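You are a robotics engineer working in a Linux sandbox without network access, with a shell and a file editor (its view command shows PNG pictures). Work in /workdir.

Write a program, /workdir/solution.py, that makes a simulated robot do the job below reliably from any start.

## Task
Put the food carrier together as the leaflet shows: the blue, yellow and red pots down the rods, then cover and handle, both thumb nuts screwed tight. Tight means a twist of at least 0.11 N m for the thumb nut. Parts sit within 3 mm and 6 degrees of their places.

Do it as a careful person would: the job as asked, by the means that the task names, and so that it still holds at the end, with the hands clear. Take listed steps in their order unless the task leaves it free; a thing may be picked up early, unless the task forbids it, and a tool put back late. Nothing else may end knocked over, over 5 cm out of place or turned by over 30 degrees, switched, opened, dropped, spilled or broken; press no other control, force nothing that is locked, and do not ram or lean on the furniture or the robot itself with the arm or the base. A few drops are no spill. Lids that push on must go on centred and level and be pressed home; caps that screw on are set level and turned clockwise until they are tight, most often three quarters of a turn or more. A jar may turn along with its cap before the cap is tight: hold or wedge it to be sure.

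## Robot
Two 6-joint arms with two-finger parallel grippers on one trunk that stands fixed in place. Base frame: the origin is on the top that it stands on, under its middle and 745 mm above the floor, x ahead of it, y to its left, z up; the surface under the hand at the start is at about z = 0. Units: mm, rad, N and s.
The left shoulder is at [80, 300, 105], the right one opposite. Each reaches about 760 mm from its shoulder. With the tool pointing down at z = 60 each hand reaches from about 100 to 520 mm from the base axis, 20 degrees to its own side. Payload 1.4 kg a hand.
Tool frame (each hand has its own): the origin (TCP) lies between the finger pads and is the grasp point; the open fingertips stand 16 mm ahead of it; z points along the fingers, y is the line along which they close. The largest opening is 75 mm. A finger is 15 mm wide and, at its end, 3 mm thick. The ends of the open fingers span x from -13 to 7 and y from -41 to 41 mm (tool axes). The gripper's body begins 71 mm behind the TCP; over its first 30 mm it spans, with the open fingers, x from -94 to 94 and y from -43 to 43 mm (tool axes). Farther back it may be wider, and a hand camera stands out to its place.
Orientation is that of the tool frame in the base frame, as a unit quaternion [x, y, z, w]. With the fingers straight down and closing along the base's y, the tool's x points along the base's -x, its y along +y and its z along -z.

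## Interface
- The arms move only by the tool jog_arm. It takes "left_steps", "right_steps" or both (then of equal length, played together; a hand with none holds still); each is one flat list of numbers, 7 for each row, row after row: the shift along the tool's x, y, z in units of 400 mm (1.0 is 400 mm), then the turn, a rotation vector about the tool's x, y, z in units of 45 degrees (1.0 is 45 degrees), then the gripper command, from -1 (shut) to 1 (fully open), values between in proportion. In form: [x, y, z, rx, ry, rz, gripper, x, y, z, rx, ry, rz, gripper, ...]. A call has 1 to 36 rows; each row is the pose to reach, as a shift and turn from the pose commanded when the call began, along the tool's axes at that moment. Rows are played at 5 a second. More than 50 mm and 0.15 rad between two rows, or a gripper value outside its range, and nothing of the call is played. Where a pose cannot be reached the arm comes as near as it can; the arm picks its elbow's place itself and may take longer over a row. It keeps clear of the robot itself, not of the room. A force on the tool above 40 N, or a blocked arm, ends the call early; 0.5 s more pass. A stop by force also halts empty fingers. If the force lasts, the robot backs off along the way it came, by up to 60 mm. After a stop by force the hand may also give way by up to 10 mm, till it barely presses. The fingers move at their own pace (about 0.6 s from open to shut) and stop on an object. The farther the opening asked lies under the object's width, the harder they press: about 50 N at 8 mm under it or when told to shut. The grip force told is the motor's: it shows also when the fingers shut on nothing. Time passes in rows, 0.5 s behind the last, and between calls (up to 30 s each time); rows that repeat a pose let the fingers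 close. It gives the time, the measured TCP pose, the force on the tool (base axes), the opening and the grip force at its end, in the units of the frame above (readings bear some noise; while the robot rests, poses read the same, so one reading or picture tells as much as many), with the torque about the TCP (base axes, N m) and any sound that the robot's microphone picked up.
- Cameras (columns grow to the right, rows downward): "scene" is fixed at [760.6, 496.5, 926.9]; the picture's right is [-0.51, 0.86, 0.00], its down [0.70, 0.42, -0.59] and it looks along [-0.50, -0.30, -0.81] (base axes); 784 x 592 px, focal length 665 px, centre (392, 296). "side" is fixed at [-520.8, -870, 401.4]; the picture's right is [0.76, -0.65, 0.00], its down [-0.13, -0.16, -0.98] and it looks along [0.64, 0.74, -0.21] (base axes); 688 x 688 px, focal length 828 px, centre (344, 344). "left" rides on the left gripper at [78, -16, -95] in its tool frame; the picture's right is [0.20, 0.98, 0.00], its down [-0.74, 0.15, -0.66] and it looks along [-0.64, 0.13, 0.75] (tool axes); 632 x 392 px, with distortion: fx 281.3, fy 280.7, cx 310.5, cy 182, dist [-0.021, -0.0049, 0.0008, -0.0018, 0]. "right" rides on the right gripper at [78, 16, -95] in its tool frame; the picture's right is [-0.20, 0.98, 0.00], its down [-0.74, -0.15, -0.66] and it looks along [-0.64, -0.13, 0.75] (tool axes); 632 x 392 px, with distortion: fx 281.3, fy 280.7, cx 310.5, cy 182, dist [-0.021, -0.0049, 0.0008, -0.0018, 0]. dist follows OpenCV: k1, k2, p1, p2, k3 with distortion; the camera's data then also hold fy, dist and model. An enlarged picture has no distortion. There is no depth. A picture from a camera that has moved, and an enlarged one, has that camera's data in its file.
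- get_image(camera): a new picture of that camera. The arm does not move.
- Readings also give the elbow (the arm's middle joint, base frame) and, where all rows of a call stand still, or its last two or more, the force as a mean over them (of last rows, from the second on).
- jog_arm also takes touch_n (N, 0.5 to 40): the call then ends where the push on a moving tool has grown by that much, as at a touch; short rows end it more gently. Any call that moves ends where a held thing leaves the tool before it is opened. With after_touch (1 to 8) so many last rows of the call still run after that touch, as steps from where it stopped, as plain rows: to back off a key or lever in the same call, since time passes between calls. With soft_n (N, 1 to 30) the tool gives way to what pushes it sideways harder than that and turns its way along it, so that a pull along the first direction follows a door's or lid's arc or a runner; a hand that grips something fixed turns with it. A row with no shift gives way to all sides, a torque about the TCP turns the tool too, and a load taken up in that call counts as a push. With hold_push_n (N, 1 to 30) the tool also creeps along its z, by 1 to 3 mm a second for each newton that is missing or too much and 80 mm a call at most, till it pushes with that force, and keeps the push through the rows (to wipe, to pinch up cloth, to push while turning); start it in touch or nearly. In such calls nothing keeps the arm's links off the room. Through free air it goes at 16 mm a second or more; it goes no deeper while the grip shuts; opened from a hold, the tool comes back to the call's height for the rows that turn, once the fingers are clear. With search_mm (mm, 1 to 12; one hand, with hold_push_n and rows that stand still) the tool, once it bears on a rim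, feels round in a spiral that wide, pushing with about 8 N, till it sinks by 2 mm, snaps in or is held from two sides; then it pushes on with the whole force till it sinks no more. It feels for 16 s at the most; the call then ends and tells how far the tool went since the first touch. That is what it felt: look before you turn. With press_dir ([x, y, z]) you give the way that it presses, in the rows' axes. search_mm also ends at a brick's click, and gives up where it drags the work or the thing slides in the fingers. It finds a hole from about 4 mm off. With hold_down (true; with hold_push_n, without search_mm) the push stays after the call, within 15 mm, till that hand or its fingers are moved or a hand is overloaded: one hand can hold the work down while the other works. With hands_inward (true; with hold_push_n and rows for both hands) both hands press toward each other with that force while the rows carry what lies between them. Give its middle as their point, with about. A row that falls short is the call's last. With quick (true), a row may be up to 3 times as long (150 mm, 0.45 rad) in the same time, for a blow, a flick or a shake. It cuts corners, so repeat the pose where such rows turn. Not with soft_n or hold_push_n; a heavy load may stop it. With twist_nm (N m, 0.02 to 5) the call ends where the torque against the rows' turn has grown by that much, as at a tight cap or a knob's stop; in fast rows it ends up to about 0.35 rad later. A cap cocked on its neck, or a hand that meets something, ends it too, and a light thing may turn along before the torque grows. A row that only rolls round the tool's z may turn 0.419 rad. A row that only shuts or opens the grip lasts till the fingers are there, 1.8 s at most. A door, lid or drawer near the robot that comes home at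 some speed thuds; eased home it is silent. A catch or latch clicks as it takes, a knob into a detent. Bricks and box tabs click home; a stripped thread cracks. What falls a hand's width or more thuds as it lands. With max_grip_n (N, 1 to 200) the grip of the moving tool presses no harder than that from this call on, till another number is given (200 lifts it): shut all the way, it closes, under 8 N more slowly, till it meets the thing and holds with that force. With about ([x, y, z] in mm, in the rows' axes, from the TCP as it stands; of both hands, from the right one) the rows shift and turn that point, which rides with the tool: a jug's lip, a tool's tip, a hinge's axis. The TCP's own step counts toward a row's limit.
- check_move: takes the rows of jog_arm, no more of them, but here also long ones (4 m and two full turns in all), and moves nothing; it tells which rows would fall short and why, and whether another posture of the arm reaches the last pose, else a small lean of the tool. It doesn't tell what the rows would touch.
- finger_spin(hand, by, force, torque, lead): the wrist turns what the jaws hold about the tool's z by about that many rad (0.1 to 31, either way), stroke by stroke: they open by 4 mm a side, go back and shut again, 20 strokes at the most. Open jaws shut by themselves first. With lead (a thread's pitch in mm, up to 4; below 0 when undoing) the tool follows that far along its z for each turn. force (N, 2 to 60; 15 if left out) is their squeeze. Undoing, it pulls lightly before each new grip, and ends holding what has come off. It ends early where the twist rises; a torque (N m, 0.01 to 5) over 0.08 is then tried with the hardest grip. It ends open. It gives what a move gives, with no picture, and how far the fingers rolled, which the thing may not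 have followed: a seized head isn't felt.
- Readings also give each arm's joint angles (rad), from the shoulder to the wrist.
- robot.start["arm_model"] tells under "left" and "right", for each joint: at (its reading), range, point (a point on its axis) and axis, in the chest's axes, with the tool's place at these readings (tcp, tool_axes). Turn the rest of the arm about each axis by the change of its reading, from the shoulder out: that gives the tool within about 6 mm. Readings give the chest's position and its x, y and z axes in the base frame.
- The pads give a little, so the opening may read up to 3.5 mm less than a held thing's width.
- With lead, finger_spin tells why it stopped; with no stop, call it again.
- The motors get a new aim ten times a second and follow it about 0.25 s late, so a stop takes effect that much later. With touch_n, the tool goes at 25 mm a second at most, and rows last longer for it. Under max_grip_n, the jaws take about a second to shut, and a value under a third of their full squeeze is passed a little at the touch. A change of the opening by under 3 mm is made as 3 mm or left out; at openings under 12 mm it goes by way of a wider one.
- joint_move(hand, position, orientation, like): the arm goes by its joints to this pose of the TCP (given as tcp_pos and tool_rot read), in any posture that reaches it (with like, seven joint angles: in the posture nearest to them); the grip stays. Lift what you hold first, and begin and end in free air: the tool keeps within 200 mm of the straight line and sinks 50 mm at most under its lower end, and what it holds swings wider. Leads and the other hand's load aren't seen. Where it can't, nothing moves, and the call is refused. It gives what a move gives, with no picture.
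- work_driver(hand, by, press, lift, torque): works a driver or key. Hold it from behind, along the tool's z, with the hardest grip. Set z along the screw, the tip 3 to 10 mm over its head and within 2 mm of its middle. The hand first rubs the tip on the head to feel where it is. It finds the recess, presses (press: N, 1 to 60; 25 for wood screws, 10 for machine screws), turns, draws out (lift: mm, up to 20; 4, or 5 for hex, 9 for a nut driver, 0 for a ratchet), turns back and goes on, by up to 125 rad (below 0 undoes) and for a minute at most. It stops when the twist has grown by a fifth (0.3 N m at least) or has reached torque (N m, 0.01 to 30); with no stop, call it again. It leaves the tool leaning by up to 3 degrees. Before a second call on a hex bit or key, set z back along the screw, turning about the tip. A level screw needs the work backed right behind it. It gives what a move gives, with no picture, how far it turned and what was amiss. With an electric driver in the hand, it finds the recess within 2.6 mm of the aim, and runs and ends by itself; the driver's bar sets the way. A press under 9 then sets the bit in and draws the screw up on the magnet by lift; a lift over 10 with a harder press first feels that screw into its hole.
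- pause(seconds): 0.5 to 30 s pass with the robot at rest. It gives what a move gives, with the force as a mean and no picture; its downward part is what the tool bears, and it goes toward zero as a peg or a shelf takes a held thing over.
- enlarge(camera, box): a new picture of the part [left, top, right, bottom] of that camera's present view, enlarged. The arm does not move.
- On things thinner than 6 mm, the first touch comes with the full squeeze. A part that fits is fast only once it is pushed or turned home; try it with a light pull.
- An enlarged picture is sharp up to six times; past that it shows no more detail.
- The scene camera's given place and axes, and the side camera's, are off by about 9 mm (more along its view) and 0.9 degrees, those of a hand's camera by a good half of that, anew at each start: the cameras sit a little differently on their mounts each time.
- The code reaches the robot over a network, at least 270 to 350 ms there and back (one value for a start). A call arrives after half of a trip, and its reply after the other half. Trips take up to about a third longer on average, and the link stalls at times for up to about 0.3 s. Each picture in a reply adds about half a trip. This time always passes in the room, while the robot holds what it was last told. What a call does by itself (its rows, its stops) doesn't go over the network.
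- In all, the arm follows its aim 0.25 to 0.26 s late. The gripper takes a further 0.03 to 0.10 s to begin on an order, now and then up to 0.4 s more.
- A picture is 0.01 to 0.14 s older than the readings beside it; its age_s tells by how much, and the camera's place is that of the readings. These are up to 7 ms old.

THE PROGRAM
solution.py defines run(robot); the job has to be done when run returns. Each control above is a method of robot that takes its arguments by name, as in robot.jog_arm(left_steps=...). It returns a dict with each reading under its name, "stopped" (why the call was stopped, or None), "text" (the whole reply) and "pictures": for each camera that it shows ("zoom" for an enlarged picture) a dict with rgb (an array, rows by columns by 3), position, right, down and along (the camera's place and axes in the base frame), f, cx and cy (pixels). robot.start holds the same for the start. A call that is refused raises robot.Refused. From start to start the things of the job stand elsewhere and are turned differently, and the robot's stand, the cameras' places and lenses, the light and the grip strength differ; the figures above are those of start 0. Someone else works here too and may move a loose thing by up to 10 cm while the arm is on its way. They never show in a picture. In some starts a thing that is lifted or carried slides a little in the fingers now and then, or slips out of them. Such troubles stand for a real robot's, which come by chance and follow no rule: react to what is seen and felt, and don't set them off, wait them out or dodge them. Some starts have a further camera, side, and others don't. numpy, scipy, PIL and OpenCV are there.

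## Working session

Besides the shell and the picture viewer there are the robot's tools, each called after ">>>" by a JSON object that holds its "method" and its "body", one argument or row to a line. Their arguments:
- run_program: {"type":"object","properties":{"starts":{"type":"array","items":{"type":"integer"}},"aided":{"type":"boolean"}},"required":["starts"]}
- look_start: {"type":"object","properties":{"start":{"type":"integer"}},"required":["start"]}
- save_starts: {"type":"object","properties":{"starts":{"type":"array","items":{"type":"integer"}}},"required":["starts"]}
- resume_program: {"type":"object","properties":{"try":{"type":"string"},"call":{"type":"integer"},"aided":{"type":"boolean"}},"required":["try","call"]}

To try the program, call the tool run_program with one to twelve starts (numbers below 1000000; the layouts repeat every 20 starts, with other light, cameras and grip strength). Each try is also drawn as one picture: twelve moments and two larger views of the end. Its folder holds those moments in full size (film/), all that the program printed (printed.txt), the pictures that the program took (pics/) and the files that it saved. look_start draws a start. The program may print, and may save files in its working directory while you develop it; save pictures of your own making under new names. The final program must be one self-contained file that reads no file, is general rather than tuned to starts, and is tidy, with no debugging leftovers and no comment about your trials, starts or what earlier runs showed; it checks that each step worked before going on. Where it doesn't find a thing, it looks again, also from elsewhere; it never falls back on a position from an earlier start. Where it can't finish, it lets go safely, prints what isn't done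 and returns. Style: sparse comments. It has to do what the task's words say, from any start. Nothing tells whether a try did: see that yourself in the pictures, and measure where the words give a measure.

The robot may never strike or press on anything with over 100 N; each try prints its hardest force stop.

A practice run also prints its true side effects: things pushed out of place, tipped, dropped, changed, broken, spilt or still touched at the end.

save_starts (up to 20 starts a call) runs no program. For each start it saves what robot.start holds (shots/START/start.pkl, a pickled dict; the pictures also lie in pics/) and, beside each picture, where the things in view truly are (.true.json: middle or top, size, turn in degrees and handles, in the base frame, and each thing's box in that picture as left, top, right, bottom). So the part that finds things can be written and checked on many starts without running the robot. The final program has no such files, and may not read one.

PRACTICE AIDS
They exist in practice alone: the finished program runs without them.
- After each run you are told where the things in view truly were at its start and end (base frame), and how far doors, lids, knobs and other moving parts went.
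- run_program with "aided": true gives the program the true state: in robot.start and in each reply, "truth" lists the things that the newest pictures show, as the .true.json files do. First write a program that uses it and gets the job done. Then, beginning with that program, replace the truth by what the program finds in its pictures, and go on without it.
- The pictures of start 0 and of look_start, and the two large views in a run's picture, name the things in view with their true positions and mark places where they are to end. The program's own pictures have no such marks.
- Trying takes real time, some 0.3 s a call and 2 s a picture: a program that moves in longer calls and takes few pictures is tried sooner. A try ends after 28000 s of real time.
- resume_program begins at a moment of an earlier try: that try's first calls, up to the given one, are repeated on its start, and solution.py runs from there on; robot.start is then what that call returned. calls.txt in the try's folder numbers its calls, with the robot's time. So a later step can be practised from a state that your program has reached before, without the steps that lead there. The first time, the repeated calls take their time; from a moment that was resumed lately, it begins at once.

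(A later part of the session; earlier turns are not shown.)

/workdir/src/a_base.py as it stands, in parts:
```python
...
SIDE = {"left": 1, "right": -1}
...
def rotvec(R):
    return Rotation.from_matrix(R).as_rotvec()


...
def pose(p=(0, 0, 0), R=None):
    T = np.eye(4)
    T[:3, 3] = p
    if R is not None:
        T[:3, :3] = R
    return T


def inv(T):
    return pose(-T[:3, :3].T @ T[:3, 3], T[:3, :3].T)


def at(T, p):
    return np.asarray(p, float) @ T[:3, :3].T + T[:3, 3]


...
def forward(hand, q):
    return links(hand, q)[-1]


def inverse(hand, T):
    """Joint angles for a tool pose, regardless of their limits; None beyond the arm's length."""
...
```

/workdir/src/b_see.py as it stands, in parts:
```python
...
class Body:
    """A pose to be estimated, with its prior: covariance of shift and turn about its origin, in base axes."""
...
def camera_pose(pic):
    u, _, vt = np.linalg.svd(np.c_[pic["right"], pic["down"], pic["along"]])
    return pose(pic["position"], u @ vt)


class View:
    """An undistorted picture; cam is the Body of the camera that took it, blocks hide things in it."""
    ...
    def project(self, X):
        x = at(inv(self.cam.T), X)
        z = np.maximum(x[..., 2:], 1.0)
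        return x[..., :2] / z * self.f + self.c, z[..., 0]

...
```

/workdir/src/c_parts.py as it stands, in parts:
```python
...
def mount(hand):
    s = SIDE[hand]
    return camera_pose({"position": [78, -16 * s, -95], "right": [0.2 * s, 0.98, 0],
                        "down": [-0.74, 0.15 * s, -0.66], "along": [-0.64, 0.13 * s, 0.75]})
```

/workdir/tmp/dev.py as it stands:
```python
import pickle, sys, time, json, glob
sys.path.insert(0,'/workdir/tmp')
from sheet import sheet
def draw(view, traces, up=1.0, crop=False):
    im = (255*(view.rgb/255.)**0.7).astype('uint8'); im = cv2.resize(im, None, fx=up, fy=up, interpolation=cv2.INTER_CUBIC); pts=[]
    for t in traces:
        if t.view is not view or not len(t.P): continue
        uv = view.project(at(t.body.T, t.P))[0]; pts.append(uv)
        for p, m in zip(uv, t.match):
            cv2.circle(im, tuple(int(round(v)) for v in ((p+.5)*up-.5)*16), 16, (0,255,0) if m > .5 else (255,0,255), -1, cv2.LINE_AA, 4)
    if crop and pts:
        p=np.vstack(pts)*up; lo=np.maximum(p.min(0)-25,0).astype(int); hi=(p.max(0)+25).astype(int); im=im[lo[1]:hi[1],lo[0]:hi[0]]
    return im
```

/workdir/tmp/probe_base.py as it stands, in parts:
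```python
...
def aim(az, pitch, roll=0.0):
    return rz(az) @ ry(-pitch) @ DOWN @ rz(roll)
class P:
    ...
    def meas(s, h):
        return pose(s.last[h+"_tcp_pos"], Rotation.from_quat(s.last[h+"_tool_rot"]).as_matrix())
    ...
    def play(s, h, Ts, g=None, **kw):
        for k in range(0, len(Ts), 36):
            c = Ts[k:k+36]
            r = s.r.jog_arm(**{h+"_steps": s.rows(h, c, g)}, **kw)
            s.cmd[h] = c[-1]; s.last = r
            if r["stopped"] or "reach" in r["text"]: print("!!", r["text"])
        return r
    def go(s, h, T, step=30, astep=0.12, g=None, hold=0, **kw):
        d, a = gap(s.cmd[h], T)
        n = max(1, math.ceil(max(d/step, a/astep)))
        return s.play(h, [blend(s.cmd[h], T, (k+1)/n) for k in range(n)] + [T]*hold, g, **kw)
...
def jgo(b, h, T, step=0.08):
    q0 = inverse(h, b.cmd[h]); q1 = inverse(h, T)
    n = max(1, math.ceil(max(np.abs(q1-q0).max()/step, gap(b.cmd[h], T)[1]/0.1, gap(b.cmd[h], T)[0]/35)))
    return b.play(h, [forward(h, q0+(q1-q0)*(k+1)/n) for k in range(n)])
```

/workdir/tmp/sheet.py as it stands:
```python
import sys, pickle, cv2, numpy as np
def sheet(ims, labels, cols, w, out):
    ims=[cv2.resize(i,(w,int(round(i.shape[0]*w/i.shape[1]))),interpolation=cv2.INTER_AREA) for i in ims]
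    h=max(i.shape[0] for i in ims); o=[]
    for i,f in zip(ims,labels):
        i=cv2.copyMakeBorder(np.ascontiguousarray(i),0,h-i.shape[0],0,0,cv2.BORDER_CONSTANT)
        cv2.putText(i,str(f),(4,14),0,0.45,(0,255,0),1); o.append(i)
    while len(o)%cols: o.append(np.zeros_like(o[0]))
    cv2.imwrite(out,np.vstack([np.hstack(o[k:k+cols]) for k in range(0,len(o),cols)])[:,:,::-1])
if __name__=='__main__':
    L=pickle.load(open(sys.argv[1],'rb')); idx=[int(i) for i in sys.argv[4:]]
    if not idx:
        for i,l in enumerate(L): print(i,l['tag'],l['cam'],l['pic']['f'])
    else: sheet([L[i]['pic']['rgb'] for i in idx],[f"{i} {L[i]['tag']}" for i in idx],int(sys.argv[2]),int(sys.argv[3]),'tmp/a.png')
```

```bash
cd /workdir; head -36 runs/008_start1/printed.txt
```

```text
{'left_tcp_pos': [398.7, 294.4, 128.2], 'left_tool_rot': [-0.003, 1.0, -0.007, -0.004], 'left_wrist_force': [0.2, 0.6, -0.8], 'left_torque': [-0.01, -0.06, -0.02], 'left_finger_gap': 74.9, 'left_grasp_force': 0.0, 'left_joint angles': [0.009, 0.443, 0.0, 1.271, 1.435, 1.557, 0.012], 'left_elbow': [192.8, 298.9, 344.0]}
s 0.15 [-0.06  0.45  0.55  0.77 -0.71 -0.38] [ 0.5 -0.3  0.2] [0.   0.03 0.06] 4.3
s 0.30 [-0.03  0.37  0.69  0.62 -0.68 -0.25] [ 2.3 -1.1  0.9] [0.05 0.08 0.06] 5.4
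s 0.45 [ 0.14  0.48  0.59  0.72 -0.59 -0.1 ] [ 1.1 -1.1  1.4] [0.03 0.04 0.09] 6.4
s 0.60 [ 0.25  0.34  0.79  0.53 -0.13  0.27] [ 0.6 -0.2  0.8] [ 0.02 -0.04  0.06] 7.4
s 0.75 [0.54 0.55 0.56 0.78 0.21 0.34] [-0.2 -0.4  0.3] [-0.01  0.02  0.04] 8.4
s 0.90 [0.57 0.47 0.8  0.63 0.12 0.39] [-0.7 -1.4  0.2] [-0.01 -0.04  0.06] 9.5
s 1.05 [0.74 0.44 1.31 0.62 0.23 0.52] [-1.9  0.1 -2.3] [-0.04 -0.11  0.01] 10.5
s 1.20 [0.9  0.51 1.24 0.71 0.51 0.5 ] [-3.   0.5 -2. ] [-0.05 -0.09  0.04] 11.5
s 1.35 [1.19 0.66 1.19 0.87 0.76 0.72] [-1.  -0.8  1.1] [ 0.03 -0.02  0.05] 12.5
s 1.50 [1.41 0.6  1.46 0.79 0.96 1.27] [ 0.  -1.1  1.1] [ 0.03 -0.01  0.06] 13.5
s 1.35 [1.34 0.82 1.41 0.88 0.96 1.3 ] [ 1.7 -1.   2.4] [0.02 0.03 0.07] 14.6
s 1.20 [1.23 0.77 1.48 0.85 0.91 1.2 ] [ 0.7  0.4 -0.7] [0.04 0.02 0.02] 15.6
s 1.05 [1.19 0.76 1.47 0.88 0.92 1.27] [-0.5 -0.4 -0.6] [ 0.04  0.04 -0.03] 16.6
s 0.90 [0.92 0.74 1.45 0.88 0.83 1.16] [-2.9  1.  -2.5] [-0.01 -0.01 -0.1 ] 17.7
s 0.75 [0.99 0.81 0.8  1.   1.11 1.4 ] [2.3 0.4 1.1] [0.04 0.09 0.03] 18.6
s 0.60 [0.62 0.69 0.95 0.82 0.76 0.88] [-1.5  0.6 -1.4] [-0.03 -0.01 -0.05] 19.7
s 0.45 [0.52 0.83 0.71 0.99 0.79 0.54] [0.1 0.7 0.4] [-0.01  0.04 -0.03] 20.8
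s 0.30 [0.43 0.71 0.72 0.76 0.72 0.46] [ 1.8 -0.3  1.7] [-0.01  0.1  -0.12] 21.8
s 0.15 [0.27 0.63 0.75 0.57 0.68 0.55] [-1.2  0.8 -0.5] [-0.04  0.02 -0.07] 22.8
s 0.00 [0.15 0.63 0.63 0.47 0.47 0.36] [ 0.1  0.7 -1.5] [-0.03  0.06 -0.03] 23.9
s -0.15 [0.13 0.53 0.33 0.41 0.42 0.37] [ 3.6 -1.7  2. ] [ 0.05  0.12 -0.05] 24.9
s -0.30 [-0.12  0.4   0.16  0.1   0.23  0.05] [ 3.4 -0.5  2.8] [ 0.    0.11 -0.05] 25.9
s -0.45 [-0.35 -0.06  0.17 -0.16 -0.16 -0.05] [3.3 0.3 2.2] [-0.07  0.01 -0.09] 26.9
s -0.60 [-0.31 -0.31  0.15 -0.49  0.03 -0.05] [ 2.8 -0.6  3. ] [0.05 0.11 0.01] 27.9
s -0.75 [-0.75 -0.27 -0.26 -0.48 -0.44 -0.35] [3.6 0.  2.2] [ 0.03  0.09 -0.09] 29.2
s -0.90 [-0.74 -0.31 -0.66 -0.48 -0.42 -0.11] [3.7 0.5 0.2] [-0.04  0.09  0.01] 30.2
s -1.05 [-0.77 -0.33 -0.76 -0.4  -0.38 -0.38] [ 0.9  0.5 -0.3] [ 0.05  0.05 -0.07] 31.2
s -1.20 [-0.88 -0.55 -0.78 -0.63 -0.48 -0.44] [ 1.7  0.9 -1.2] [-0.02  0.02 -0.03] 32.3
p -1.20 [-0.88 -0.52 -0.88 -0.56 -0.48 -0.44] [ 1.2  0.  -0.5] [ 0.    0.01 -0.06] 35.1
p -1.20 [-0.83 -0.63 -0.76 -0.72 -0.35 -0.41] [ 0.4 -0.3 -0.3] [ 0.    0.05 -0.02] 37.9
p -1.20 [-0.81 -0.65 -0.72 -0.74 -0.34 -0.39] [-0.1  0.6 -1.1] [-0.01  0.06 -0.08] 40.7
r5 1.00 [0.69 0.19 0.8  0.21 0.2  0.37] [-0.5 -0.7  0.3] [ 0.   -0.03  0.07] 42.5
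p 1.00 [0.63 0.3  0.67 0.34 0.07 0.35] [0.5 0.1 1.9] [ 0.   -0.05  0.05] 43.8
r5 -1.00 [-0.83 -0.5  -0.3  -0.46 -0.32 -0.59] [ 2.6 -0.3  1.5] [ 0.11  0.1  -0.09] 45.7
p -1.00 [-0.9  -0.5  -0.32 -0.45 -0.42 -0.49] [ 0.2  0.5 -0.6] [-0.01  0.07 -0.04] 47.0
```

```bash
cd /workdir; cat > tmp/noise.py <<'E'
exec(open('tmp/errfit.py').read().split("if __name__")[0])
def own(h,a): s=SIDE[h]; return np.array([-s*a[0],a[1],a[3],a[4],math.pi/2-s*a[5] ,-s*a[6]])
for r in ('007_start8','007_start13'):
    LG=pickle.load(open(f'runs/{r}/log.pkl','rb'))
    for h in SIDE:
        D=[l for l in LG[:-1] if l['cam']==h]; E=[];C=[]; Q=[]
        for l in D:
            a=l['q']; qi=inverse(h,l['meas'][h]); s=SIDE[h]
            q=np.array([-s*a[0],a[1],a[3],a[4],0,0]); q[4]=s*(a[5]-math.pi/2); q[5]=a[6]*s
            if abs(q[4]-qi[4])>abs(q[4]+qi[4]): q[4]*=-1
            if abs(q[5]-qi[5])>abs(q[5]+qi[5]): q[5]*=-1
            T=forward(h,q); M=l['meas'][h]; E.append(np.r_[M[:3,3]-T[:3,3],np.degrees(rotvec(M[:3,:3]@T[:3,:3].T))]); Q.append(np.degrees(q-qi))
            c=camera_pose(l['pic']); C.append((inv(T)@c,inv(M)@c))
        print(r,h,'pose-fk',np.mean(E,0),np.std(E,0),'q',np.std(Q,0))
        for k in (0,1):
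            X=np.array([np.r_[c[k][:3,3],np.degrees(rotvec(c[k][:3,:3]@C[0][k][:3,:3].T))] for c in C]); print('   cam in tool',k,np.median(X,0),X.std(0))
print(l['q'],qi, l['pic']['position'],l['pic']['right'], l['pic'].keys())
E
python3 tmp/noise.py
```

```text
007_start8 left pose-fk [ 0.03 -0.02  0.07 -0.01 -0.   -0.03] [0.22 0.2  0.27 0.06 0.06 0.06] q [0.06 0.05 0.07 0.06 0.06 0.07]
   cam in tool 0 [ 77.81 -15.24 -95.65  -0.02   0.05   0.  ] [0.76 0.51 0.37 0.09 0.1  0.11]
   cam in tool 1 [ 77.84 -15.12 -95.5   -0.05   0.02  -0.06] [0.7  0.54 0.4  0.09 0.1  0.12]
007_start8 right pose-fk [ 0.03 -0.01  0.03 -0.02  0.    0.03] [0.22 0.14 0.23 0.05 0.06 0.06] q [0.05 0.05 0.08 0.06 0.06 0.06]
   cam in tool 0 [ 77.56  14.91 -94.47   0.01  -0.01   0.06] [0.75 0.64 0.39 0.08 0.09 0.09]
   cam in tool 1 [ 77.7   14.95 -94.45  -0.12   0.02   0.03] [0.79 0.61 0.39 0.07 0.09 0.06]
007_start13 left pose-fk [-0.09  0.04  0.12 -0.    0.01  0.01] [0.21 0.2  0.25 0.06 0.07 0.06] q [0.06 0.06 0.06 0.06 0.06 0.06]
   cam in tool 0 [ 78.21 -16.   -95.49   0.05   0.01   0.03] [0.32 0.55 0.27 0.05 0.06 0.05]
   cam in tool 1 [ 78.33 -15.97 -95.38   0.05   0.     0.02] [0.3  0.52 0.2  0.06 0.07 0.05]
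007_start13 right pose-fk [-0.02  0.01  0.12  0.01 -0.01 -0.02] [0.24 0.22 0.26 0.07 0.08 0.05] q [0.05 0.05 0.08 0.08 0.08 0.05]
   cam in tool 0 [ 77.13  16.27 -94.52   0.13  -0.22   0.12] [0.38 0.59 0.28 0.07 0.1  0.07]
   cam in tool 1 [ 77.13  16.2  -94.45   0.13  -0.11  -0.06] [0.39 0.6  0.23 0.07 0.06 0.05]
[0.96, -0.054, 0.0, 1.611, 0.897, 1.531, -0.309] [ 0.96 -0.05  1.61  0.9  -0.04 -0.31] [ 219.3 -106.3  242.5] [-0.88  0.48 -0.03] dict_keys(['position', 'right', 'down', 'along', 'f', 'cx', 'cy', 'age_s', 'rgb'])
```

```bash
cd /workdir; cat > tmp/p6.py <<'E'
def run(robot):
    b = P(robot); h = "left"
    b.go(h, pose([330, 300, 160], aim(0, math.radians(8))))
    T = pose([300, 400, 170], aim(0.4, math.radians(15))); jgo(b, h, T)
    q0 = inverse(h, T); out = []
    def rec(tag):
        r1 = {k: v for k, v in b.last.items() if k.startswith("left") or k == "time_s"}
        r = robot.get_image(camera=h)
        out.append(dict(tag=tag, cmd=b.cmd[h], r=r1, r2={k: v for k, v in r.items() if k != "pictures"}, pic=r["pictures"][h]))
    for k in range(4):
        b.last = robot.pause(seconds=1); rec("p")
    for d in list(np.arange(0.2, 1.7, 0.2)) + list(np.arange(1.4, -1.3, -0.2)):
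        b.play(h, [forward(h, q0 + math.radians(d))]); rec("s")
    for k in range(4):
        b.last = robot.pause(seconds=1); rec("p")
    for k in range(4):
        b.play(h, [b.cmd[h]]); rec("0")
    pickle.dump((q0, out), open("log.pkl", "wb"))
E
cat src/a_base.py tmp/probe_base.py tmp/p6.py > solution.py
```

```text
(no output)
```

>>> {"method": "run_program", "body": {
  "starts": [1]
}}

```text
start 1: the program ran to its end; ended at 60 s after 70 calls; force stops 0; side effects: none; picture: runs/009_start1/film.png
truly, at the start (base frame, mm): carrier frame middle [389.0, 165.0, 76.0], turned -72.0 degrees; blue enamel pot middle [320.0, -83.0, 27.0], turned 0.0 degrees; yellow enamel pot middle [305.0, 605.0, 27.0], turned 2.0 degrees; red enamel pot middle [310.0, 455.0, 27.0], turned 2.0 degrees; enamel cover middle [320.0, -233.0, 20.0], turned 0.0 degrees; carrying handle middle [443.0, 535.0, 32.0], turned -88.0 degrees; thumb nut middle [452.0, -98.0, 13.0], turned -90.0 degrees; thumb nut middle [452.0, -178.0, 13.0], turned -90.0 degrees; cover tray middle [355.0, -158.0, 6.0], turned -90.0 degrees; food carrier leaflet middle [609.0, 262.0, 133.0], turned -91.0 degrees; pot tray middle [343.0, 532.0, 6.0], turned -88.0 degrees; pane tray middle [200.0, -153.0, -149.0], turned -90.0 degrees
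truly, at the end (base frame, mm): carrier frame middle [389.0, 165.0, 76.0], turned -72.0 degrees; blue enamel pot middle [320.0, -83.0, 27.0], turned 0.0 degrees; yellow enamel pot middle [305.0, 605.0, 27.0], turned 2.0 degrees; red enamel pot middle [310.0, 455.0, 27.0], turned 2.0 degrees; enamel cover middle [320.0, -233.0, 20.0], turned 0.0 degrees; carrying handle middle [443.0, 535.0, 32.0], turned -88.0 degrees; thumb nut middle [452.0, -98.0, 13.0], turned -90.0 degrees; thumb nut middle [452.0, -178.0, 13.0], turned -90.0 degrees; cover tray middle [355.0, -158.0, 6.0], turned -90.0 degrees; pot tray middle [343.0, 532.0, 6.0], turned -88.0 degrees; food carrier leaflet middle [609.0, 262.0, 133.0], turned -91.0 degrees; pane tray middle [200.0, -153.0, -149.0], turned -90.0 degrees; balcony door left sash middle [289.0, 791.0, 362.0], slid to 0.0 (shut 0.0, open 600.0)
truly, parts that move: balcony door left sash slides from 0 (shut) to 600 (open) mm: 0 at the start, 0 to 0 on the way, 0 at the end
```

```bash
cd /workdir; cat > tmp/noise.py <<'E'
exec(open('tmp/errfit.py').read().split("if __name__")[0])
q0,out=pickle.load(open('runs/009_start1/log.pkl','rb'))
print(out[0]['r2'].keys(), out[0]['pic']['position'],out[0]['pic']['right'])
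def own(a): return np.array([-a[0],a[1],a[3],a[4],math.pi/2-a[5],-a[6]])
prev=None; tot=np.zeros(2)
for o in out:
    r=o['r']; M=pose(r['left_tcp_pos'],Rotation.from_quat(r['left_tool_rot']).as_matrix()); q=own(r['left_joint angles'])
    g=cv2.cvtColor(o['pic']['rgb'],cv2.COLOR_RGB2GRAY).astype('float32')[230:390,200:420]
    C=camera_pose(o['pic'])
    if prev is None: C0=C; ray=C[:3,:3]@[0,(310-182)/281,1]; X=C[:3,3]+ray*(5-C[2,3])/ray[2]
    else: tot+=cv2.phaseCorrelate(prev.copy(),g.copy(),cv2.createHanningWindow(g.shape[::-1],cv2.CV_32F))[0]
    prev=g
    pr=lambda C:(lambda x:x[:2]/x[2]*281-[0,128])(at(inv(C),X))
    print(o['tag'],'%.1f'%np.degrees(inverse('left',o['cmd'])-q0)[0],np.degrees(q-q0),np.degrees(inverse('left',M)-q),'img',tot,'cam',pr(C),'fk',pr(forward('left',q)@mount('left')))
E
python3 tmp/noise.py
```

```text
dict_keys(['stopped', 'text', 'taken']) [216.1 345.8 243.6] [-0.56  0.83 -0.05]
p 0.0 [-0.1   0.64 -0.67  0.85  0.18  0.  ] [-0.   -0.03  0.04  0.05  0.11  0.11] img [0. 0.] cam [ 0. -0.] fk [ 0.82 -0.71]
p 0.0 [-0.1   0.64 -0.67  0.85  0.18  0.  ] [-0.   -0.03  0.04  0.05  0.11  0.11] img [ 0.52 -0.  ] cam [-0.02  0.  ] fk [ 0.82 -0.71]
p 0.0 [-0.1   0.64 -0.56  0.85  0.18  0.  ] [ 0.01 -0.05 -0.05  0.05  0.11  0.12] img [0.98 0.01] cam [-0.05  0.03] fk [0.75 0.05]
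p 0.0 [-0.1   0.64 -0.56  0.85  0.18  0.  ] [-0.09 -0.09  0.    0.01 -0.02  0.04] img [1.49 0.09] cam [-0.05  0.03] fk [0.75 0.05]
s 0.2 [ 0.18  0.41 -0.1   0.67  0.29  0.17] [-0.12 -0.01  0.07 -0.07 -0.12 -0.1 ] img [1.04 0.53] cam [-1.13  1.24] fk [0.   0.72]
s 0.4 [0.18 0.41 0.13 0.67 0.29 0.17] [ 0.03  0.06 -0.06 -0.   -0.02  0.03] img [1.37 0.92] cam [-1.37  2.17] fk [-0.14  2.24]
s 0.6 [0.36 0.53 0.65 0.67 0.35 0.29] [ 0.09 -0.04 -0.1   0.01  0.1   0.02] img [1.11 1.17] cam [-2.37  5.65] fk [-0.87  6.44]
s 0.8 [0.59 0.53 0.65 0.67 0.35 0.46] [-0.01  0.08 -0.17  0.08  0.12  0.11] img [2.17 1.21] cam [-2.05  6.06] fk [-1.47  6.35]
s 1.0 [0.87 0.81 0.65 0.73 0.47 0.58] [ 0.03  0.04 -0.    0.06 -0.05 -0.01] img [1.57 1.59] cam [-3.38  9.16] fk [-2.54  8.55]
s 1.2 [1.16 0.81 0.93 0.85 0.75 1.09] [ 0.08  0.05 -0.08  0.02  0.04 -0.  ] img [2.05 2.11] cam [-3.04 11.6 ] fk [-1.49 11.36]
s 1.4 [1.27 0.81 1.22 0.85 0.87 1.26] [ 0.06  0.11 -0.09  0.05  0.    0.05] img [2.95 2.71] cam [-2.72 13.37] fk [-1.3  13.41]
s 1.6 [1.56 1.21 1.22 1.07 1.1  1.61] [-0.04  0.04 -0.06  0.07 -0.09 -0.11] img [3.68 2.71] cam [-2.49 17.34] fk [-1.21 17.51]
s 1.4 [1.39 1.21 1.22 1.07 1.1  1.49] [ 0.01 -0.04  0.02 -0.04 -0.08 -0.01] img [4.15 2.75] cam [-1.96 17.29] fk [-0.7  17.58]
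s 1.2 [1.5  1.21 1.22 1.07 1.1  1.49] [ 0.01 -0.   -0.04  0.    0.05  0.09] img [4.68 2.78] cam [-2.21 17.21] fk [-1.39 17.54]
s 1.0 [1.39 1.1  1.22 1.07 1.1  1.49] [-0.05  0.14 -0.11  0.03 -0.08  0.06] img [5.19 2.76] cam [-1.62 16.94] fk [-0.65 16.82]
s 0.8 [1.16 1.1  1.22 1.07 0.98 1.49] [ 0.    0.12 -0.11  0.02 -0.1   0.01] img [5.77 2.68] cam [-1.04 16.73] fk [ 0.47 16.79]
s 0.6 [0.87 1.1  1.1  0.85 0.87 1.49] [ 0.05  0.04 -0.03  0.03  0.06 -0.01] img [8.17 2.07] cam [ 0.66 15.11] fk [ 2.13 14.65]
s 0.4 [0.7  1.1  0.93 0.85 0.87 1.09] [-0.02 -0.03 -0.02  0.02  0.05  0.02] img [8.93 1.44] cam [ 0.59 13.46] fk [ 1.44 13.54]
s 0.2 [0.47 0.7  0.82 0.67 0.75 0.8 ] [-0.14  0.06  0.01 -0.04 -0.13 -0.02] img [9.33 1.58] cam [0.52 9.26] fk [1.56 9.12]
s 0.0 [0.18 0.41 0.42 0.33 0.58 0.4 ] [ 0.07 -0.01 -0.03  0.04  0.09  0.02] img [9.64 1.71] cam [0.66 2.73] fk [1.61 2.56]
s -0.2 [-0.1   0.24  0.42  0.16  0.29  0.12] [-0.04 -0.03  0.01 -0.06 -0.1  -0.03] img [10.26  1.27] cam [ 0.73 -0.14] fk [1.51 0.3 ]
s -0.4 [-0.33  0.24  0.3   0.04 -0.05  0.  ] [-0.02 -0.03 -0.05  0.08 -0.01 -0.09] img [10.53  0.99] cam [ 0.65 -1.35] fk [ 1.64 -1.42]
s -0.6 [-0.62  0.01  0.02 -0.13 -0.11 -0.28] [-0.01  0.09 -0.02  0.01 -0.03 -0.09] img [11.38  0.81] cam [ 1.06 -5.24] fk [ 2.29 -5.64]
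s -0.8 [-0.73 -0.05 -0.27 -0.36 -0.34 -0.4 ] [-0.02 -0.06 -0.04  0.03  0.08 -0.  ] img [11.85  0.79] cam [ 1.48 -9.43] fk [ 2.2  -9.34]
s -1.0 [-0.85 -0.39 -0.56 -0.53 -0.45 -0.51] [-0.    0.   -0.05  0.04 -0.05  0.03] img [12.1   0.78] cam [  1.83 -14.69] fk [  2.48 -14.31]
s -1.2 [-1.13 -0.45 -0.79 -0.64 -0.74 -0.69] [ 0.05 -0.01 -0.06  0.1  -0.01 -0.1 ] img [12.67  0.63] cam [  1.75 -17.35] fk [  2.89 -16.98]
p -1.2 [-1.13 -0.56 -0.79 -0.64 -0.74 -0.69] [ 0.06  0.03 -0.06  0.04  0.05  0.13] img [13.19  0.55] cam [  1.71 -17.59] fk [  2.93 -17.67]
p -1.2 [-1.13 -0.56 -0.79 -0.64 -0.74 -0.69] [ 0.05  0.06 -0.1   0.06  0.05  0.12] img [13.71  0.46] cam [  1.73 -17.8 ] fk [  2.93 -17.67]
p -1.2 [-1.13 -0.56 -0.9  -0.64 -0.85 -0.69] [ 0.06  0.01  0.02 -0.    0.17  0.01] img [14.21  0.5 ] cam [  1.74 -18.02] fk [  2.69 -18.54]
p -1.2 [-1.13 -0.56 -0.9  -0.64 -0.85 -0.69] [ 0.05  0.03 -0.02  0.02  0.17  0.  ] img [14.7  0.5] cam [  1.78 -18.34] fk [  2.69 -18.54]
0 -1.2 [-1.13 -0.56 -0.9  -0.64 -0.85 -0.69] [ 0.07  0.04 -0.06  0.04  0.17  0.02] img [15.2   0.49] cam [  1.8  -18.46] fk [  2.69 -18.54]
0 -1.2 [-1.13 -0.56 -0.9  -0.64 -0.85 -0.69] [ 0.07  0.05 -0.08  0.06  0.17  0.02] img [15.7   0.43] cam [  1.8 -18.6] fk [  2.69 -18.54]
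0 -1.2 [-1.13 -0.56 -0.9  -0.64 -0.85 -0.69] [ 0.08 -0.04  0.   -0.05  0.19  0.03] img [16.24  0.44] cam [  1.8 -18.7] fk [  2.69 -18.54]
0 -1.2 [-1.13 -0.56 -0.9  -0.64 -0.85 -0.69] [ 0.08 -0.03 -0.02 -0.03  0.19  0.03] img [16.73  0.41] cam [  1.79 -18.84] fk [  2.69 -18.54]
```

```bash
cd /workdir; cat > tmp/p6.py <<'E'
def run(robot):
    b = P(robot); h = "left"
    np.set_printoptions(precision=2, suppress=True, linewidth=200)
    def cam(pic):
        u, _, vt = np.linalg.svd(np.c_[pic["right"], pic["down"], pic["along"]]); return pose(pic["position"], u @ vt)
    M = inv(b.meas(h)) @ cam(robot.start["pictures"][h]); print([float(x) for x in robot.start["pictures"][h]["right"]])
    b.go(h, pose([330, 300, 160], aim(0, math.radians(8))))
    T = pose([380, 330, 190], aim(-0.5, math.radians(25))); jgo(b, h, T)
    q0 = inverse(h, T)
    def rec(tag):
        Tm = cam(robot.get_image(camera=h)["pictures"][h]) @ inv(M)
        print(tag, np.degrees(inverse(h, Tm) - q0), Tm[:3,3]-T[:3,3], np.array(b.last[h+"_wrist_force"]))
    def play(ds): b.play(h, [forward(h, q0 + np.radians(d)) for d in ds])
    s = np.array([1, -1, -1, 1, 1, 1.])
    for name, ds in (("step", [1.5*s, 1.5*s, 0*s]), ("ramp3", [1.5*s, 1.5*s, s, .5*s, 0*s]), ("ramp6", [1.5*s]*2 + [s*k/4 for k in (5,4,3,2,1,0)]),
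                     ("dither", [a*s for a in (1.5,-1.3,1.1,-1,.9,-.8,.7,-.6,.5,-.4,0)]), ("back", [1.5*s, 1.5*s, .5*s, -.5*s, -.5*s, 0*s])):
        for k in range(4):
            play(ds); rec(name)
    for d in np.arange(-.3, -1.7, -.1):
        play([d*s, d*s, 0*s]); rec("pulse %.1f" % d)
    for d in np.arange(-1, 0.5, .1):
        play([d*s, -1*s]); rec("blip %.1f" % d)
E
cat src/a_base.py tmp/probe_base.py tmp/p6.py > solution.py
```

```text
(no output)
```

>>> {"method": "run_program", "body": {
  "starts": [1]
}}

```text
start 1: the program ran to its end; ended at 108 s after 100 calls; force stops 0; side effects: none; picture: runs/010_start1/film.png
truly, at the start (base frame, mm): carrier frame middle [389.0, 165.0, 76.0], turned -72.0 degrees; blue enamel pot middle [320.0, -83.0, 27.0], turned 0.0 degrees; yellow enamel pot middle [305.0, 605.0, 27.0], turned 2.0 degrees; red enamel pot middle [310.0, 455.0, 27.0], turned 2.0 degrees; enamel cover middle [320.0, -233.0, 20.0], turned 0.0 degrees; carrying handle middle [443.0, 535.0, 32.0], turned -88.0 degrees; thumb nut middle [452.0, -98.0, 13.0], turned -90.0 degrees; thumb nut middle [452.0, -178.0, 13.0], turned -90.0 degrees; cover tray middle [355.0, -158.0, 6.0], turned -90.0 degrees; food carrier leaflet middle [609.0, 262.0, 133.0], turned -91.0 degrees; pot tray middle [343.0, 532.0, 6.0], turned -88.0 degrees; pane tray middle [200.0, -153.0, -149.0], turned -90.0 degrees
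truly, at the end (base frame, mm): carrier frame middle [389.0, 165.0, 76.0], turned -72.0 degrees; blue enamel pot middle [320.0, -83.0, 27.0], turned 0.0 degrees; yellow enamel pot middle [305.0, 605.0, 27.0], turned 2.0 degrees; red enamel pot middle [310.0, 455.0, 27.0], turned 2.0 degrees; enamel cover middle [320.0, -233.0, 20.0], turned 0.0 degrees; carrying handle middle [443.0, 535.0, 32.0], turned -88.0 degrees; thumb nut middle [452.0, -98.0, 13.0], turned -90.0 degrees; thumb nut middle [452.0, -178.0, 13.0], turned -90.0 degrees; cover tray middle [355.0, -158.0, 6.0], turned -90.0 degrees; food carrier leaflet middle [609.0, 262.0, 133.0], turned -91.0 degrees; pot tray middle [343.0, 532.0, 6.0], turned -88.0 degrees; pane tray middle [200.0, -153.0, -149.0], turned -90.0 degrees
9 -0.14  0.23  0.24] [-0.33 -0.29 -0.78] [-2.6 -1.3 -1.6]
pulse -0.3 [ 0.06 -0.02  0.06 -0.17  0.24  0.27] [ 0.64 -0.1   0.06] [-3.4 -0.4 -3.5]
pulse -0.4 [ 0.1  -0.03  0.23 -0.22  0.23  0.25] [ 0.27  0.1  -0.74] [-1.7 -1.2 -2.2]
pulse -0.5 [ 0.17  0.12  0.26 -0.37  0.1   0.22] [ 0.91  0.96 -1.62] [-0.7 -0.4 -1.6]
pulse -0.6 [ 0.17  0.04  0.4  -0.29  0.07  0.17] [-0.    0.84 -2.  ] [ 1.7 -0.7  0.7]
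pulse -0.7 [-0.26  0.07  0.38 -0.31 -0.29 -0.15] [ 0.19 -0.68 -2.13] [-3.2 -2.1 -3.9]
pulse -0.8 [-0.29  0.27  0.39 -0.38 -0.3  -0.3 ] [ 0.71 -0.84 -3.19] [2.3 0.1 1.3]
pulse -0.9 [-0.22  0.27  0.44 -0.4  -0.29 -0.27] [ 0.62 -0.47 -3.42] [ 2.4 -1.2  0.6]
pulse -1.0 [-0.19  0.61  0.12 -0.21 -0.38 -0.01] [ 1.34  0.26 -3.73] [ 2.8 -0.3  0.2]
pulse -1.1 [ 0.11  0.75  0.11 -0.16 -0.35  0.04] [ 1.22  1.84 -4.52] [ 3.1 -0.3  1.6]
pulse -1.2 [-0.1   0.71  0.65 -0.61 -0.29 -0.09] [ 1.39  0.46 -6.67] [-0.9 -0.5 -4. ]
pulse -1.3 [-0.15  0.88  0.55 -0.48 -0.39 -0.13] [ 1.4   0.42 -7.18] [ 1.8 -0.5 -0.7]
pulse -1.4 [-0.25  0.85  0.5  -0.52 -0.46 -0.19] [ 1.67  0.06 -6.76] [ 2.8 -0.5  0.4]
pulse -1.5 [-0.37  0.86  0.48 -0.4  -0.68 -0.39] [ 1.19 -0.19 -6.86] [ 3.2  0.6 -0.5]
pulse -1.6 [-0.37  0.89  0.19 -0.27 -0.66 -0.41] [ 1.63 -0.18 -5.61] [ 0.  -0.8 -2.9]
blip -1.0 [-0.74  0.9   0.27 -0.42 -0.71 -0.57] [ 2.11 -2.14 -5.98] [0.9 1.  1.3]
blip -0.9 [-0.72  0.91  0.26 -0.41 -0.71 -0.56] [ 2.11 -2.02 -6.  ] [0.7 1.  0.9]
blip -0.8 [-0.7   0.9   0.44 -0.45 -0.69 -0.55] [ 1.7  -2.06 -6.78] [2.4 2.  2.2]
blip -0.7 [-0.67  0.88  0.99 -0.74 -0.67 -0.53] [ 1.07 -1.97 -9.29] [2.3 0.5 1.5]
blip -0.6 [-0.69  0.91  0.96 -0.72 -0.68 -0.55] [ 1.14 -2.09 -9.32] [-1.9  1.1  0.1]
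blip -0.5 [-0.66  0.89  0.98 -0.73 -0.68 -0.54] [ 1.07 -1.95 -9.3 ] [2.8 0.9 3. ]
blip -0.4 [-0.68  0.89  0.98 -0.73 -0.68 -0.56] [ 1.06 -2.05 -9.32] [0.7 0.7 2.3]
blip -0.3 [-0.69  0.9   0.99 -0.69 -0.68 -0.53] [ 0.89 -2.11 -9.41] [ 1.8 -0.2  2.9]
blip -0.2 [-0.73  0.91  0.95 -0.68 -0.68 -0.46] [ 1.06 -2.27 -9.25] [-1.8  0.5 -0.3]
blip -0.1 [-0.82  0.81  0.8  -0.66 -0.7  -0.61] [ 1.28 -2.79 -8.01] [0.7 1.  0.9]
blip -0.0 [-0.71  0.77  0.66 -0.66 -0.68 -0.47] [ 1.66 -2.06 -7.08] [1.2 1.1 2.5]
blip 0.1 [-0.78  0.89  0.57 -0.51 -0.68 -0.5 ] [ 1.56 -2.48 -7.38] [-1.6  0.3  0.2]
blip 0.2 [-0.85  0.87  0.56 -0.59 -0.72 -0.71] [ 1.81 -2.85 -7.16] [0.4 0.7 1.3]
blip 0.3 [-0.64  0.81  0.62 -0.56 -0.72 -0.47] [ 1.42 -1.6  -7.18] [-0.5  1.8  2.5]
blip 0.4 [-0.65  0.79  0.61 -0.53 -0.69 -0.48] [ 1.32 -1.74 -7.05] [0.4 1.3 0.8]
```

```bash
cd /workdir; cat runs/010_start1/printed.txt
```

```text
[-0.208, 0.9781, -0.0115]
step [ 0.27 -0.45 -0.78  0.68  0.44  0.22] [-1.04  0.21  5.93] [-1.4 -0.3  1.2]
step [ 0.13 -0.44 -0.45  0.57  0.24  0.36] [-1.49  0.03  4.18] [0.5 0.5 2.8]
step [ 0.28 -0.46 -0.36  0.36  0.56  0.49] [-0.85  0.07  4.12] [-1.4  1.   1.3]
step [ 0.35 -0.4  -0.63  0.76  0.57  0.56] [-1.62  0.37  4.79] [2.1 0.9 2.5]
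ramp3 [ 0.39 -0.32 -0.52  0.65  0.6   0.47] [-1.41  0.52  4.  ] [0.2 0.7 1.9]
ramp3 [ 0.13 -0.36 -0.54  0.59  0.31  0.4 ] [-1.13 -0.13  4.23] [-0.5  1.1  1.4]
ramp3 [ 0.04 -0.43 -0.01  0.24  0.27  0.41] [-1.39 -0.56  2.21] [-0.2  2.1  2.3]
ramp3 [ 0.08 -0.44  0.02  0.24  0.48  0.21] [-1.52 -1.03  2.13] [ 0.1 -0.1  2.2]
ramp6 [ 0.29 -0.4  -0.23  0.52  0.61  0.8 ] [-1.7   0.09  3.  ] [-0.9  1.2  1.4]
ramp6 [ 0.34 -0.49 -0.33  0.46  0.68  0.59] [-1.37  0.06  4.06] [-1.5  0.   2.3]
ramp6 [ 0.29 -0.21 -0.37  0.47  0.64  0.5 ] [-0.88 -0.08  2.79] [-1.1 -0.5 -0.2]
ramp6 [ 0.32 -0.42 -0.04  0.43  0.43  0.52] [-2.12  0.55  2.18] [0.5 1.2 1.5]
dither [ 0.08  0.21  0.1   0.02 -0.09  0.01] [-0.15  0.7  -1.66] [ 1.1 -0.2  0.9]
dither [ 0.2   0.31 -0.06  0.12  0.01  0.09] [ 0.05  1.16 -1.44] [-0.9  0.3 -1. ]
dither [ 0.13  0.09  0.26 -0.12 -0.01  0.15] [-0.18  0.8  -1.69] [-0.4 -0.1 -0.4]
dither [ 0.04  0.05  0.14 -0.09 -0.04 -0.07] [-0.03  0.28 -0.94] [-0.1  0.3  0. ]
back [-0.06 -0.23  0.23  0.02 -0.08 -0.07] [-1.12 -0.32 -0.03] [ 1.9 -0.7  1.2]
back [-0.22 -0.22  0.32 -0.16  0.21  0.06] [-0.45 -1.92 -0.33] [-2.3 -0.5 -1.7]
back [-0.05 -0.12 -0.1   0.42  0.02  0.16] [-1.49 -0.47  0.77] [ 0.1 -0.5 -1.6]
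back [ 0.05 -0.1   0.29 -0.14  0.23  0.24] [-0.33 -0.29 -0.78] [-2.6 -1.3 -1.6]
pulse -0.3 [ 0.06 -0.02  0.06 -0.17  0.24  0.27] [ 0.64 -0.1   0.06] [-3.4 -0.4 -3.5]
pulse -0.4 [ 0.1  -0.03  0.23 -0.22  0.23  0.25] [ 0.27  0.1  -0.74] [-1.7 -1.2 -2.2]
pulse -0.5 [ 0.17  0.12  0.26 -0.37  0.1   0.22] [ 0.91  0.96 -1.62] [-0.7 -0.4 -1.6]
pulse -0.6 [ 0.17  0.04  0.4  -0.29  0.07  0.17] [-0.    0.84 -2.  ] [ 1.7 -0.7  0.7]
pulse -0.7 [-0.26  0.07  0.38 -0.31 -0.29 -0.15] [ 0.19 -0.68 -2.13] [-3.2 -2.1 -3.9]
pulse -0.8 [-0.29  0.27  0.39 -0.38 -0.3  -0.3 ] [ 0.71 -0.84 -3.19] [2.3 0.1 1.3]
pulse -0.9 [-0.22  0.27  0.44 -0.4  -0.29 -0.27] [ 0.62 -0.47 -3.42] [ 2.4 -1.2  0.6]
pulse -1.0 [-0.19  0.61  0.12 -0.21 -0.38 -0.01] [ 1.34  0.26 -3.73] [ 2.8 -0.3  0.2]
pulse -1.1 [ 0.11  0.75  0.11 -0.16 -0.35  0.04] [ 1.22  1.84 -4.52] [ 3.1 -0.3  1.6]
pulse -1.2 [-0.1   0.71  0.65 -0.61 -0.29 -0.09] [ 1.39  0.46 -6.67] [-0.9 -0.5 -4. ]
pulse -1.3 [-0.15  0.88  0.55 -0.48 -0.39 -0.13] [ 1.4   0.42 -7.18] [ 1.8 -0.5 -0.7]
pulse -1.4 [-0.25  0.85  0.5  -0.52 -0.46 -0.19] [ 1.67  0.06 -6.76] [ 2.8 -0.5  0.4]
pulse -1.5 [-0.37  0.86  0.48 -0.4  -0.68 -0.39] [ 1.19 -0.19 -6.86] [ 3.2  0.6 -0.5]
pulse -1.6 [-0.37  0.89  0.19 -0.27 -0.66 -0.41] [ 1.63 -0.18 -5.61] [ 0.  -0.8 -2.9]
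blip -1.0 [-0.74  0.9   0.27 -0.42 -0.71 -0.57] [ 2.11 -2.14 -5.98] [0.9 1.  1.3]
blip -0.9 [-0.72  0.91  0.26 -0.41 -0.71 -0.56] [ 2.11 -2.02 -6.  ] [0.7 1.  0.9]
blip -0.8 [-0.7   0.9   0.44 -0.45 -0.69 -0.55] [ 1.7  -2.06 -6.78] [2.4 2.  2.2]
blip -0.7 [-0.67  0.88  0.99 -0.74 -0.67 -0.53] [ 1.07 -1.97 -9.29] [2.3 0.5 1.5]
blip -0.6 [-0.69  0.91  0.96 -0.72 -0.68 -0.55] [ 1.14 -2.09 -9.32] [-1.9  1.1  0.1]
blip -0.5 [-0.66  0.89  0.98 -0.73 -0.68 -0.54] [ 1.07 -1.95 -9.3 ] [2.8 0.9 3. ]
blip -0.4 [-0.68  0.89  0.98 -0.73 -0.68 -0.56] [ 1.06 -2.05 -9.32] [0.7 0.7 2.3]
blip -0.3 [-0.69  0.9   0.99 -0.69 -0.68 -0.53] [ 0.89 -2.11 -9.41] [ 1.8 -0.2  2.9]
blip -0.2 [-0.73  0.91  0.95 -0.68 -0.68 -0.46] [ 1.06 -2.27 -9.25] [-1.8  0.5 -0.3]
blip -0.1 [-0.82  0.81  0.8  -0.66 -0.7  -0.61] [ 1.28 -2.79 -8.01] [0.7 1.  0.9]
blip -0.0 [-0.71  0.77  0.66 -0.66 -0.68 -0.47] [ 1.66 -2.06 -7.08] [1.2 1.1 2.5]
blip 0.1 [-0.78  0.89  0.57 -0.51 -0.68 -0.5 ] [ 1.56 -2.48 -7.38] [-1.6  0.3  0.2]
blip 0.2 [-0.85  0.87  0.56 -0.59 -0.72 -0.71] [ 1.81 -2.85 -7.16] [0.4 0.7 1.3]
blip 0.3 [-0.64  0.81  0.62 -0.56 -0.72 -0.47] [ 1.42 -1.6  -7.18] [-0.5  1.8  2.5]
blip 0.4 [-0.65  0.79  0.61 -0.53 -0.69 -0.48] [ 1.32 -1.74 -7.05] [0.4 1.3 0.8]
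```

```bash
cd /workdir
python3 tmp/sheet.py runs/005_start22/log.pkl 1 1; python3 tmp/sheet.py runs/005_start21/log.pkl 1 1 | wc -l
```

```text
0 f 1 left 281.3
1 fz 1 left 876.3
2 f 0.3 left 281.3
3 fz 0.3 left 876.3
4 f -0.3 left 281.3
5 fz -0.3 left 876.3
6 f -0.8 left 281.3
7 fz -0.8 left 876.3
8 f 1 left 281.3
9 fz 1 left 876.3
10 f 1 right 281.3
11 fz 1 right 876.3
12 f 0.3 right 281.3
13 fz 0.3 right 876.3
14 f -0.3 right 281.3
15 fz -0.3 right 876.3
16 f -0.8 right 281.3
17 fz -0.8 right 876.3
18 f 1 right 281.3
19 fz 1 right 876.3
20 side 0 right 281.3
21 side 0 right 566.6
22 side 0 right 1009.5
23 sc 0 scene 1762.8
24 side 1.57 right 281.3
25 side 1.57 right 563.4
26 side 1.57 right 1081.4
27 sc 1.57 scene 1827.2
0Traceback (most recent call last):
  File "/workdir/tmp/sheet.py", line 11, in <module>
    L=pickle.load(open(sys.argv[1],'rb')); idx=[int(i) for i in sys.argv[4:]]
                  ~~~~^^^^^^^^^^^^^^^^^^
FileNotFoundError: [Errno 2] No such file or directory: 'runs/005_start21/log.pkl'
```

```bash
cd /workdir; cat > tmp/fing.py <<'E'
for f in ('src/a_base.py','src/b_see.py','src/c_parts.py','tmp/dev.py'): exec(open(f).read())
L=pickle.load(open('runs/005_start22/log.pkl','rb')); ims=[]
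for i in (3,5,13,15):
    l=L[i]; h=l['cam']; v=View(l['pic'],Body(camera_pose(l['pic']))); im=(255*(v.rgb/255.)**0.6).astype('uint8').copy()
    for s in (1,-1):
        o=l['gap'][h]/2
        P=np.array([(7,s*o,-30),(7,s*o,16),(7,s*(o+3),16),(7,s*(o+7),0),(7,s*(o+13),-20),(7,s*(o+7),0),(7,s*(o+3),16),(7,s*o,16),(-5,s*o,16),(-23,s*o,0),(-53,s*o,-25)])
        cv2.polylines(im,[v.project(at(l['meas'][h],P))[0].round().astype('int32')],False,(255,0,0),1)
    ims.append(im); print(l['gap'][h],im.shape)
sheet(ims,[3,5,13,15],2,700,'tmp/a.png')
E
rm -f tmp/a.png; python3 tmp/fing.py
```

```text
49.0 (389, 632, 3)
26.0 (389, 632, 3)
49.0 (389, 632, 3)
26.0 (389, 632, 3)
```

View /workdir/tmp/a.png

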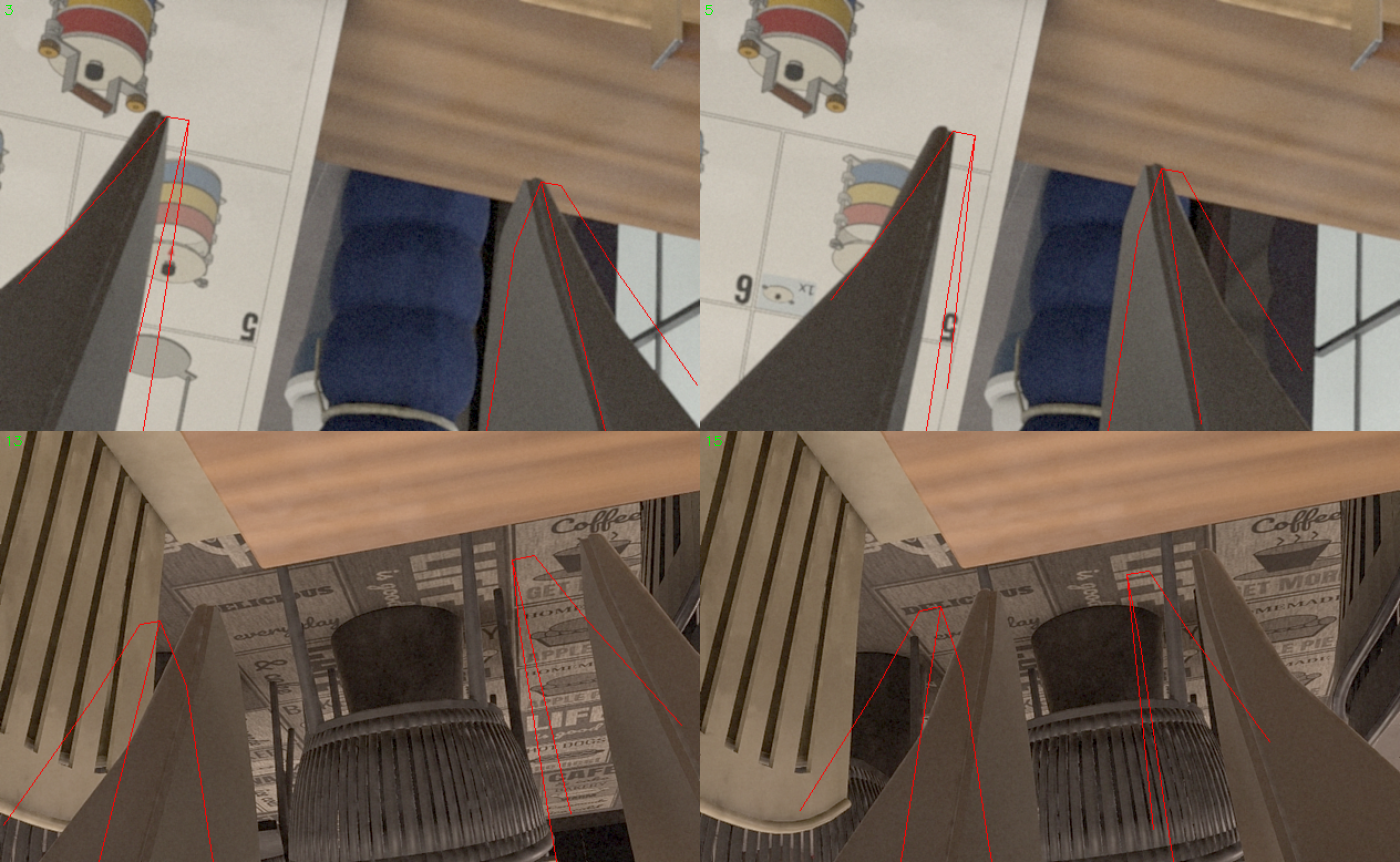

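```bash
cd /workdir; cat tmp/geo.py | head -70; python3 tmp/sheet.py runs/005_start22/log.pkl 2 600 22 26
```

```text
for f in ('src/a_base.py','src/b_see.py','tmp/shapes_par.py','tmp/dev.py'): exec(open(f).read())
import os
if os.path.exists('tmp/par.json'): 
    for k,v in json.load(open('tmp/par.json')).items(): PAR[k].update({a:b for a,b in v.items() if a in PAR[k]})
LG=pickle.load(open('runs/004_start1/log.pkl','rb'))+pickle.load(open('runs/006_start1/log.pkl','rb'))
tr={'carrier frame':(389,165,0,-72),'blue enamel pot':(320,-83,5,0),'yellow enamel pot':(305,605,5,2),'red enamel pot':(310,455,5,2),'enamel cover':(320,-233,5,0),'carrying handle':(443,535,5,-88),'thumb nut':(452,-98,5,0),'thumb nut2':(452,-178,5,0)}
kind=sys.argv[1]
items=[]
for i,l in enumerate(LG):
    n=l['tag'][2:]
    if l['tag'].startswith('z ') and kind in n: items.append((l['pic'],tr[n],l['cam']))
import json as js
from PIL import Image
def ld(p):
    d=js.load(open(p+'.json')); d['rgb']=np.array(Image.open(p+'.png').convert('RGB')); return d
ex={'frame':[('002',(400,175,0,80)),('003',(400,175,0,80))],'pot':[('006',(320,387,5,0)),('007',(320,387,5,0))],'cover':[('008',(320,-283,5,0)),('009',(320,-283,5,0))],'handle':[('012',(455,462,5,-90))],'nut':[('009',(452,-228,5,0)),('015',(452,-228,5,0)),('016',(452,-228,5,0))]}
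for k,t in ex[kind]: items.append((ld(f'runs/002_start3/pics/{k}_zoom'),t,'scene'))
p=PAR[kind]; shape=make(kind,p); prs=[]
for pic,t,cam in items:
    c=Body(camera_pose(pic), spread(10,10,.06,.06) if cam in SIDE else spread(10,10,.012,.012)); v=View(pic,c); b=Body(pose(t[:3],rz(math.radians(t[3]))),None,shape)
    T=Trace(v,b); sh,sc=shift_scores([T],30*np.median(T.scale)); best=None
    for k in peaks(sc,3):
        d=sh[k]/v.f; c.T=c.prior@pose(R=turn([d[1],-d[0],0])); tt=fit([(v,b)],reach=5)[0]
        if best is None or tt.quality()>best[0]: best=(tt.quality(),c.T.copy())
    c.T=best[1]; prs.append((v,b))
keys=[k for k in p if k not in sys.argv[2:]]; p0=dict(PAR[kind])
for it in range(8):
    shape=make(kind,p); trs=[]
    for v,b in prs: b.shape=shape; trs.append(fit([(v,b)],reach=2.5 if it<4 else 1.2)[0])
    n=len(keys); H=np.eye(n)/9; g=np.zeros(n)
    pert=[make(kind,{**p,k:p[k]+.01}) for k in keys]
    for t in trs:
        t.find_edges(2); miss,w,a,X=t.terms(0.8 if it<4 else .3); eye=at(inv(t.body.T),t.view.cam.T[:3,3]); P0=shape.outline(eye)[0][t.index]
        Jp=np.stack([(((s.outline(eye)[0][t.index]-P0)/.01)@t.body.T[:3,:3].T*a).sum(1) for s in pert],1)
        Jc=-np.c_[a,np.cross(X-t.view.cam.T[:3,3],a)]
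        Hc=Jc.T@(Jc*w[:,None])+np.linalg.inv(t.view.cam.cov); Hpc=Jp.T@(Jc*w[:,None]); K=Hpc@np.linalg.inv(Hc)
        H+=Jp.T@(Jp*w[:,None])-K@Hpc.T; g+=Jp.T@(w*miss)-K@(Jc.T@(w*miss)+np.linalg.solve(t.view.cam.cov,t.view.cam.drift()))
    st=-np.linalg.solve(H,g)*1.3
    for k,s in zip(keys,st): p[k]+=float(s)
sd=np.sqrt(np.diag(np.linalg.inv(H)))
print(kind,{k:f"{p[k]:.2f}±{s:.2f}" for k,s in zip(keys,sd)})
for t,it in zip(trs,items): d=t.view.cam.drift(); print(it[2],round(t.quality(),2),np.round(d[:3],1),np.round(np.degrees(d[3:]),1))
json.dump(PAR,open('tmp/par.json','w'))
sheet([draw(t.view,[t],1.5,True) for t in trs],range(len(trs)),4,400,f'tmp/geo_{kind}.png')
```

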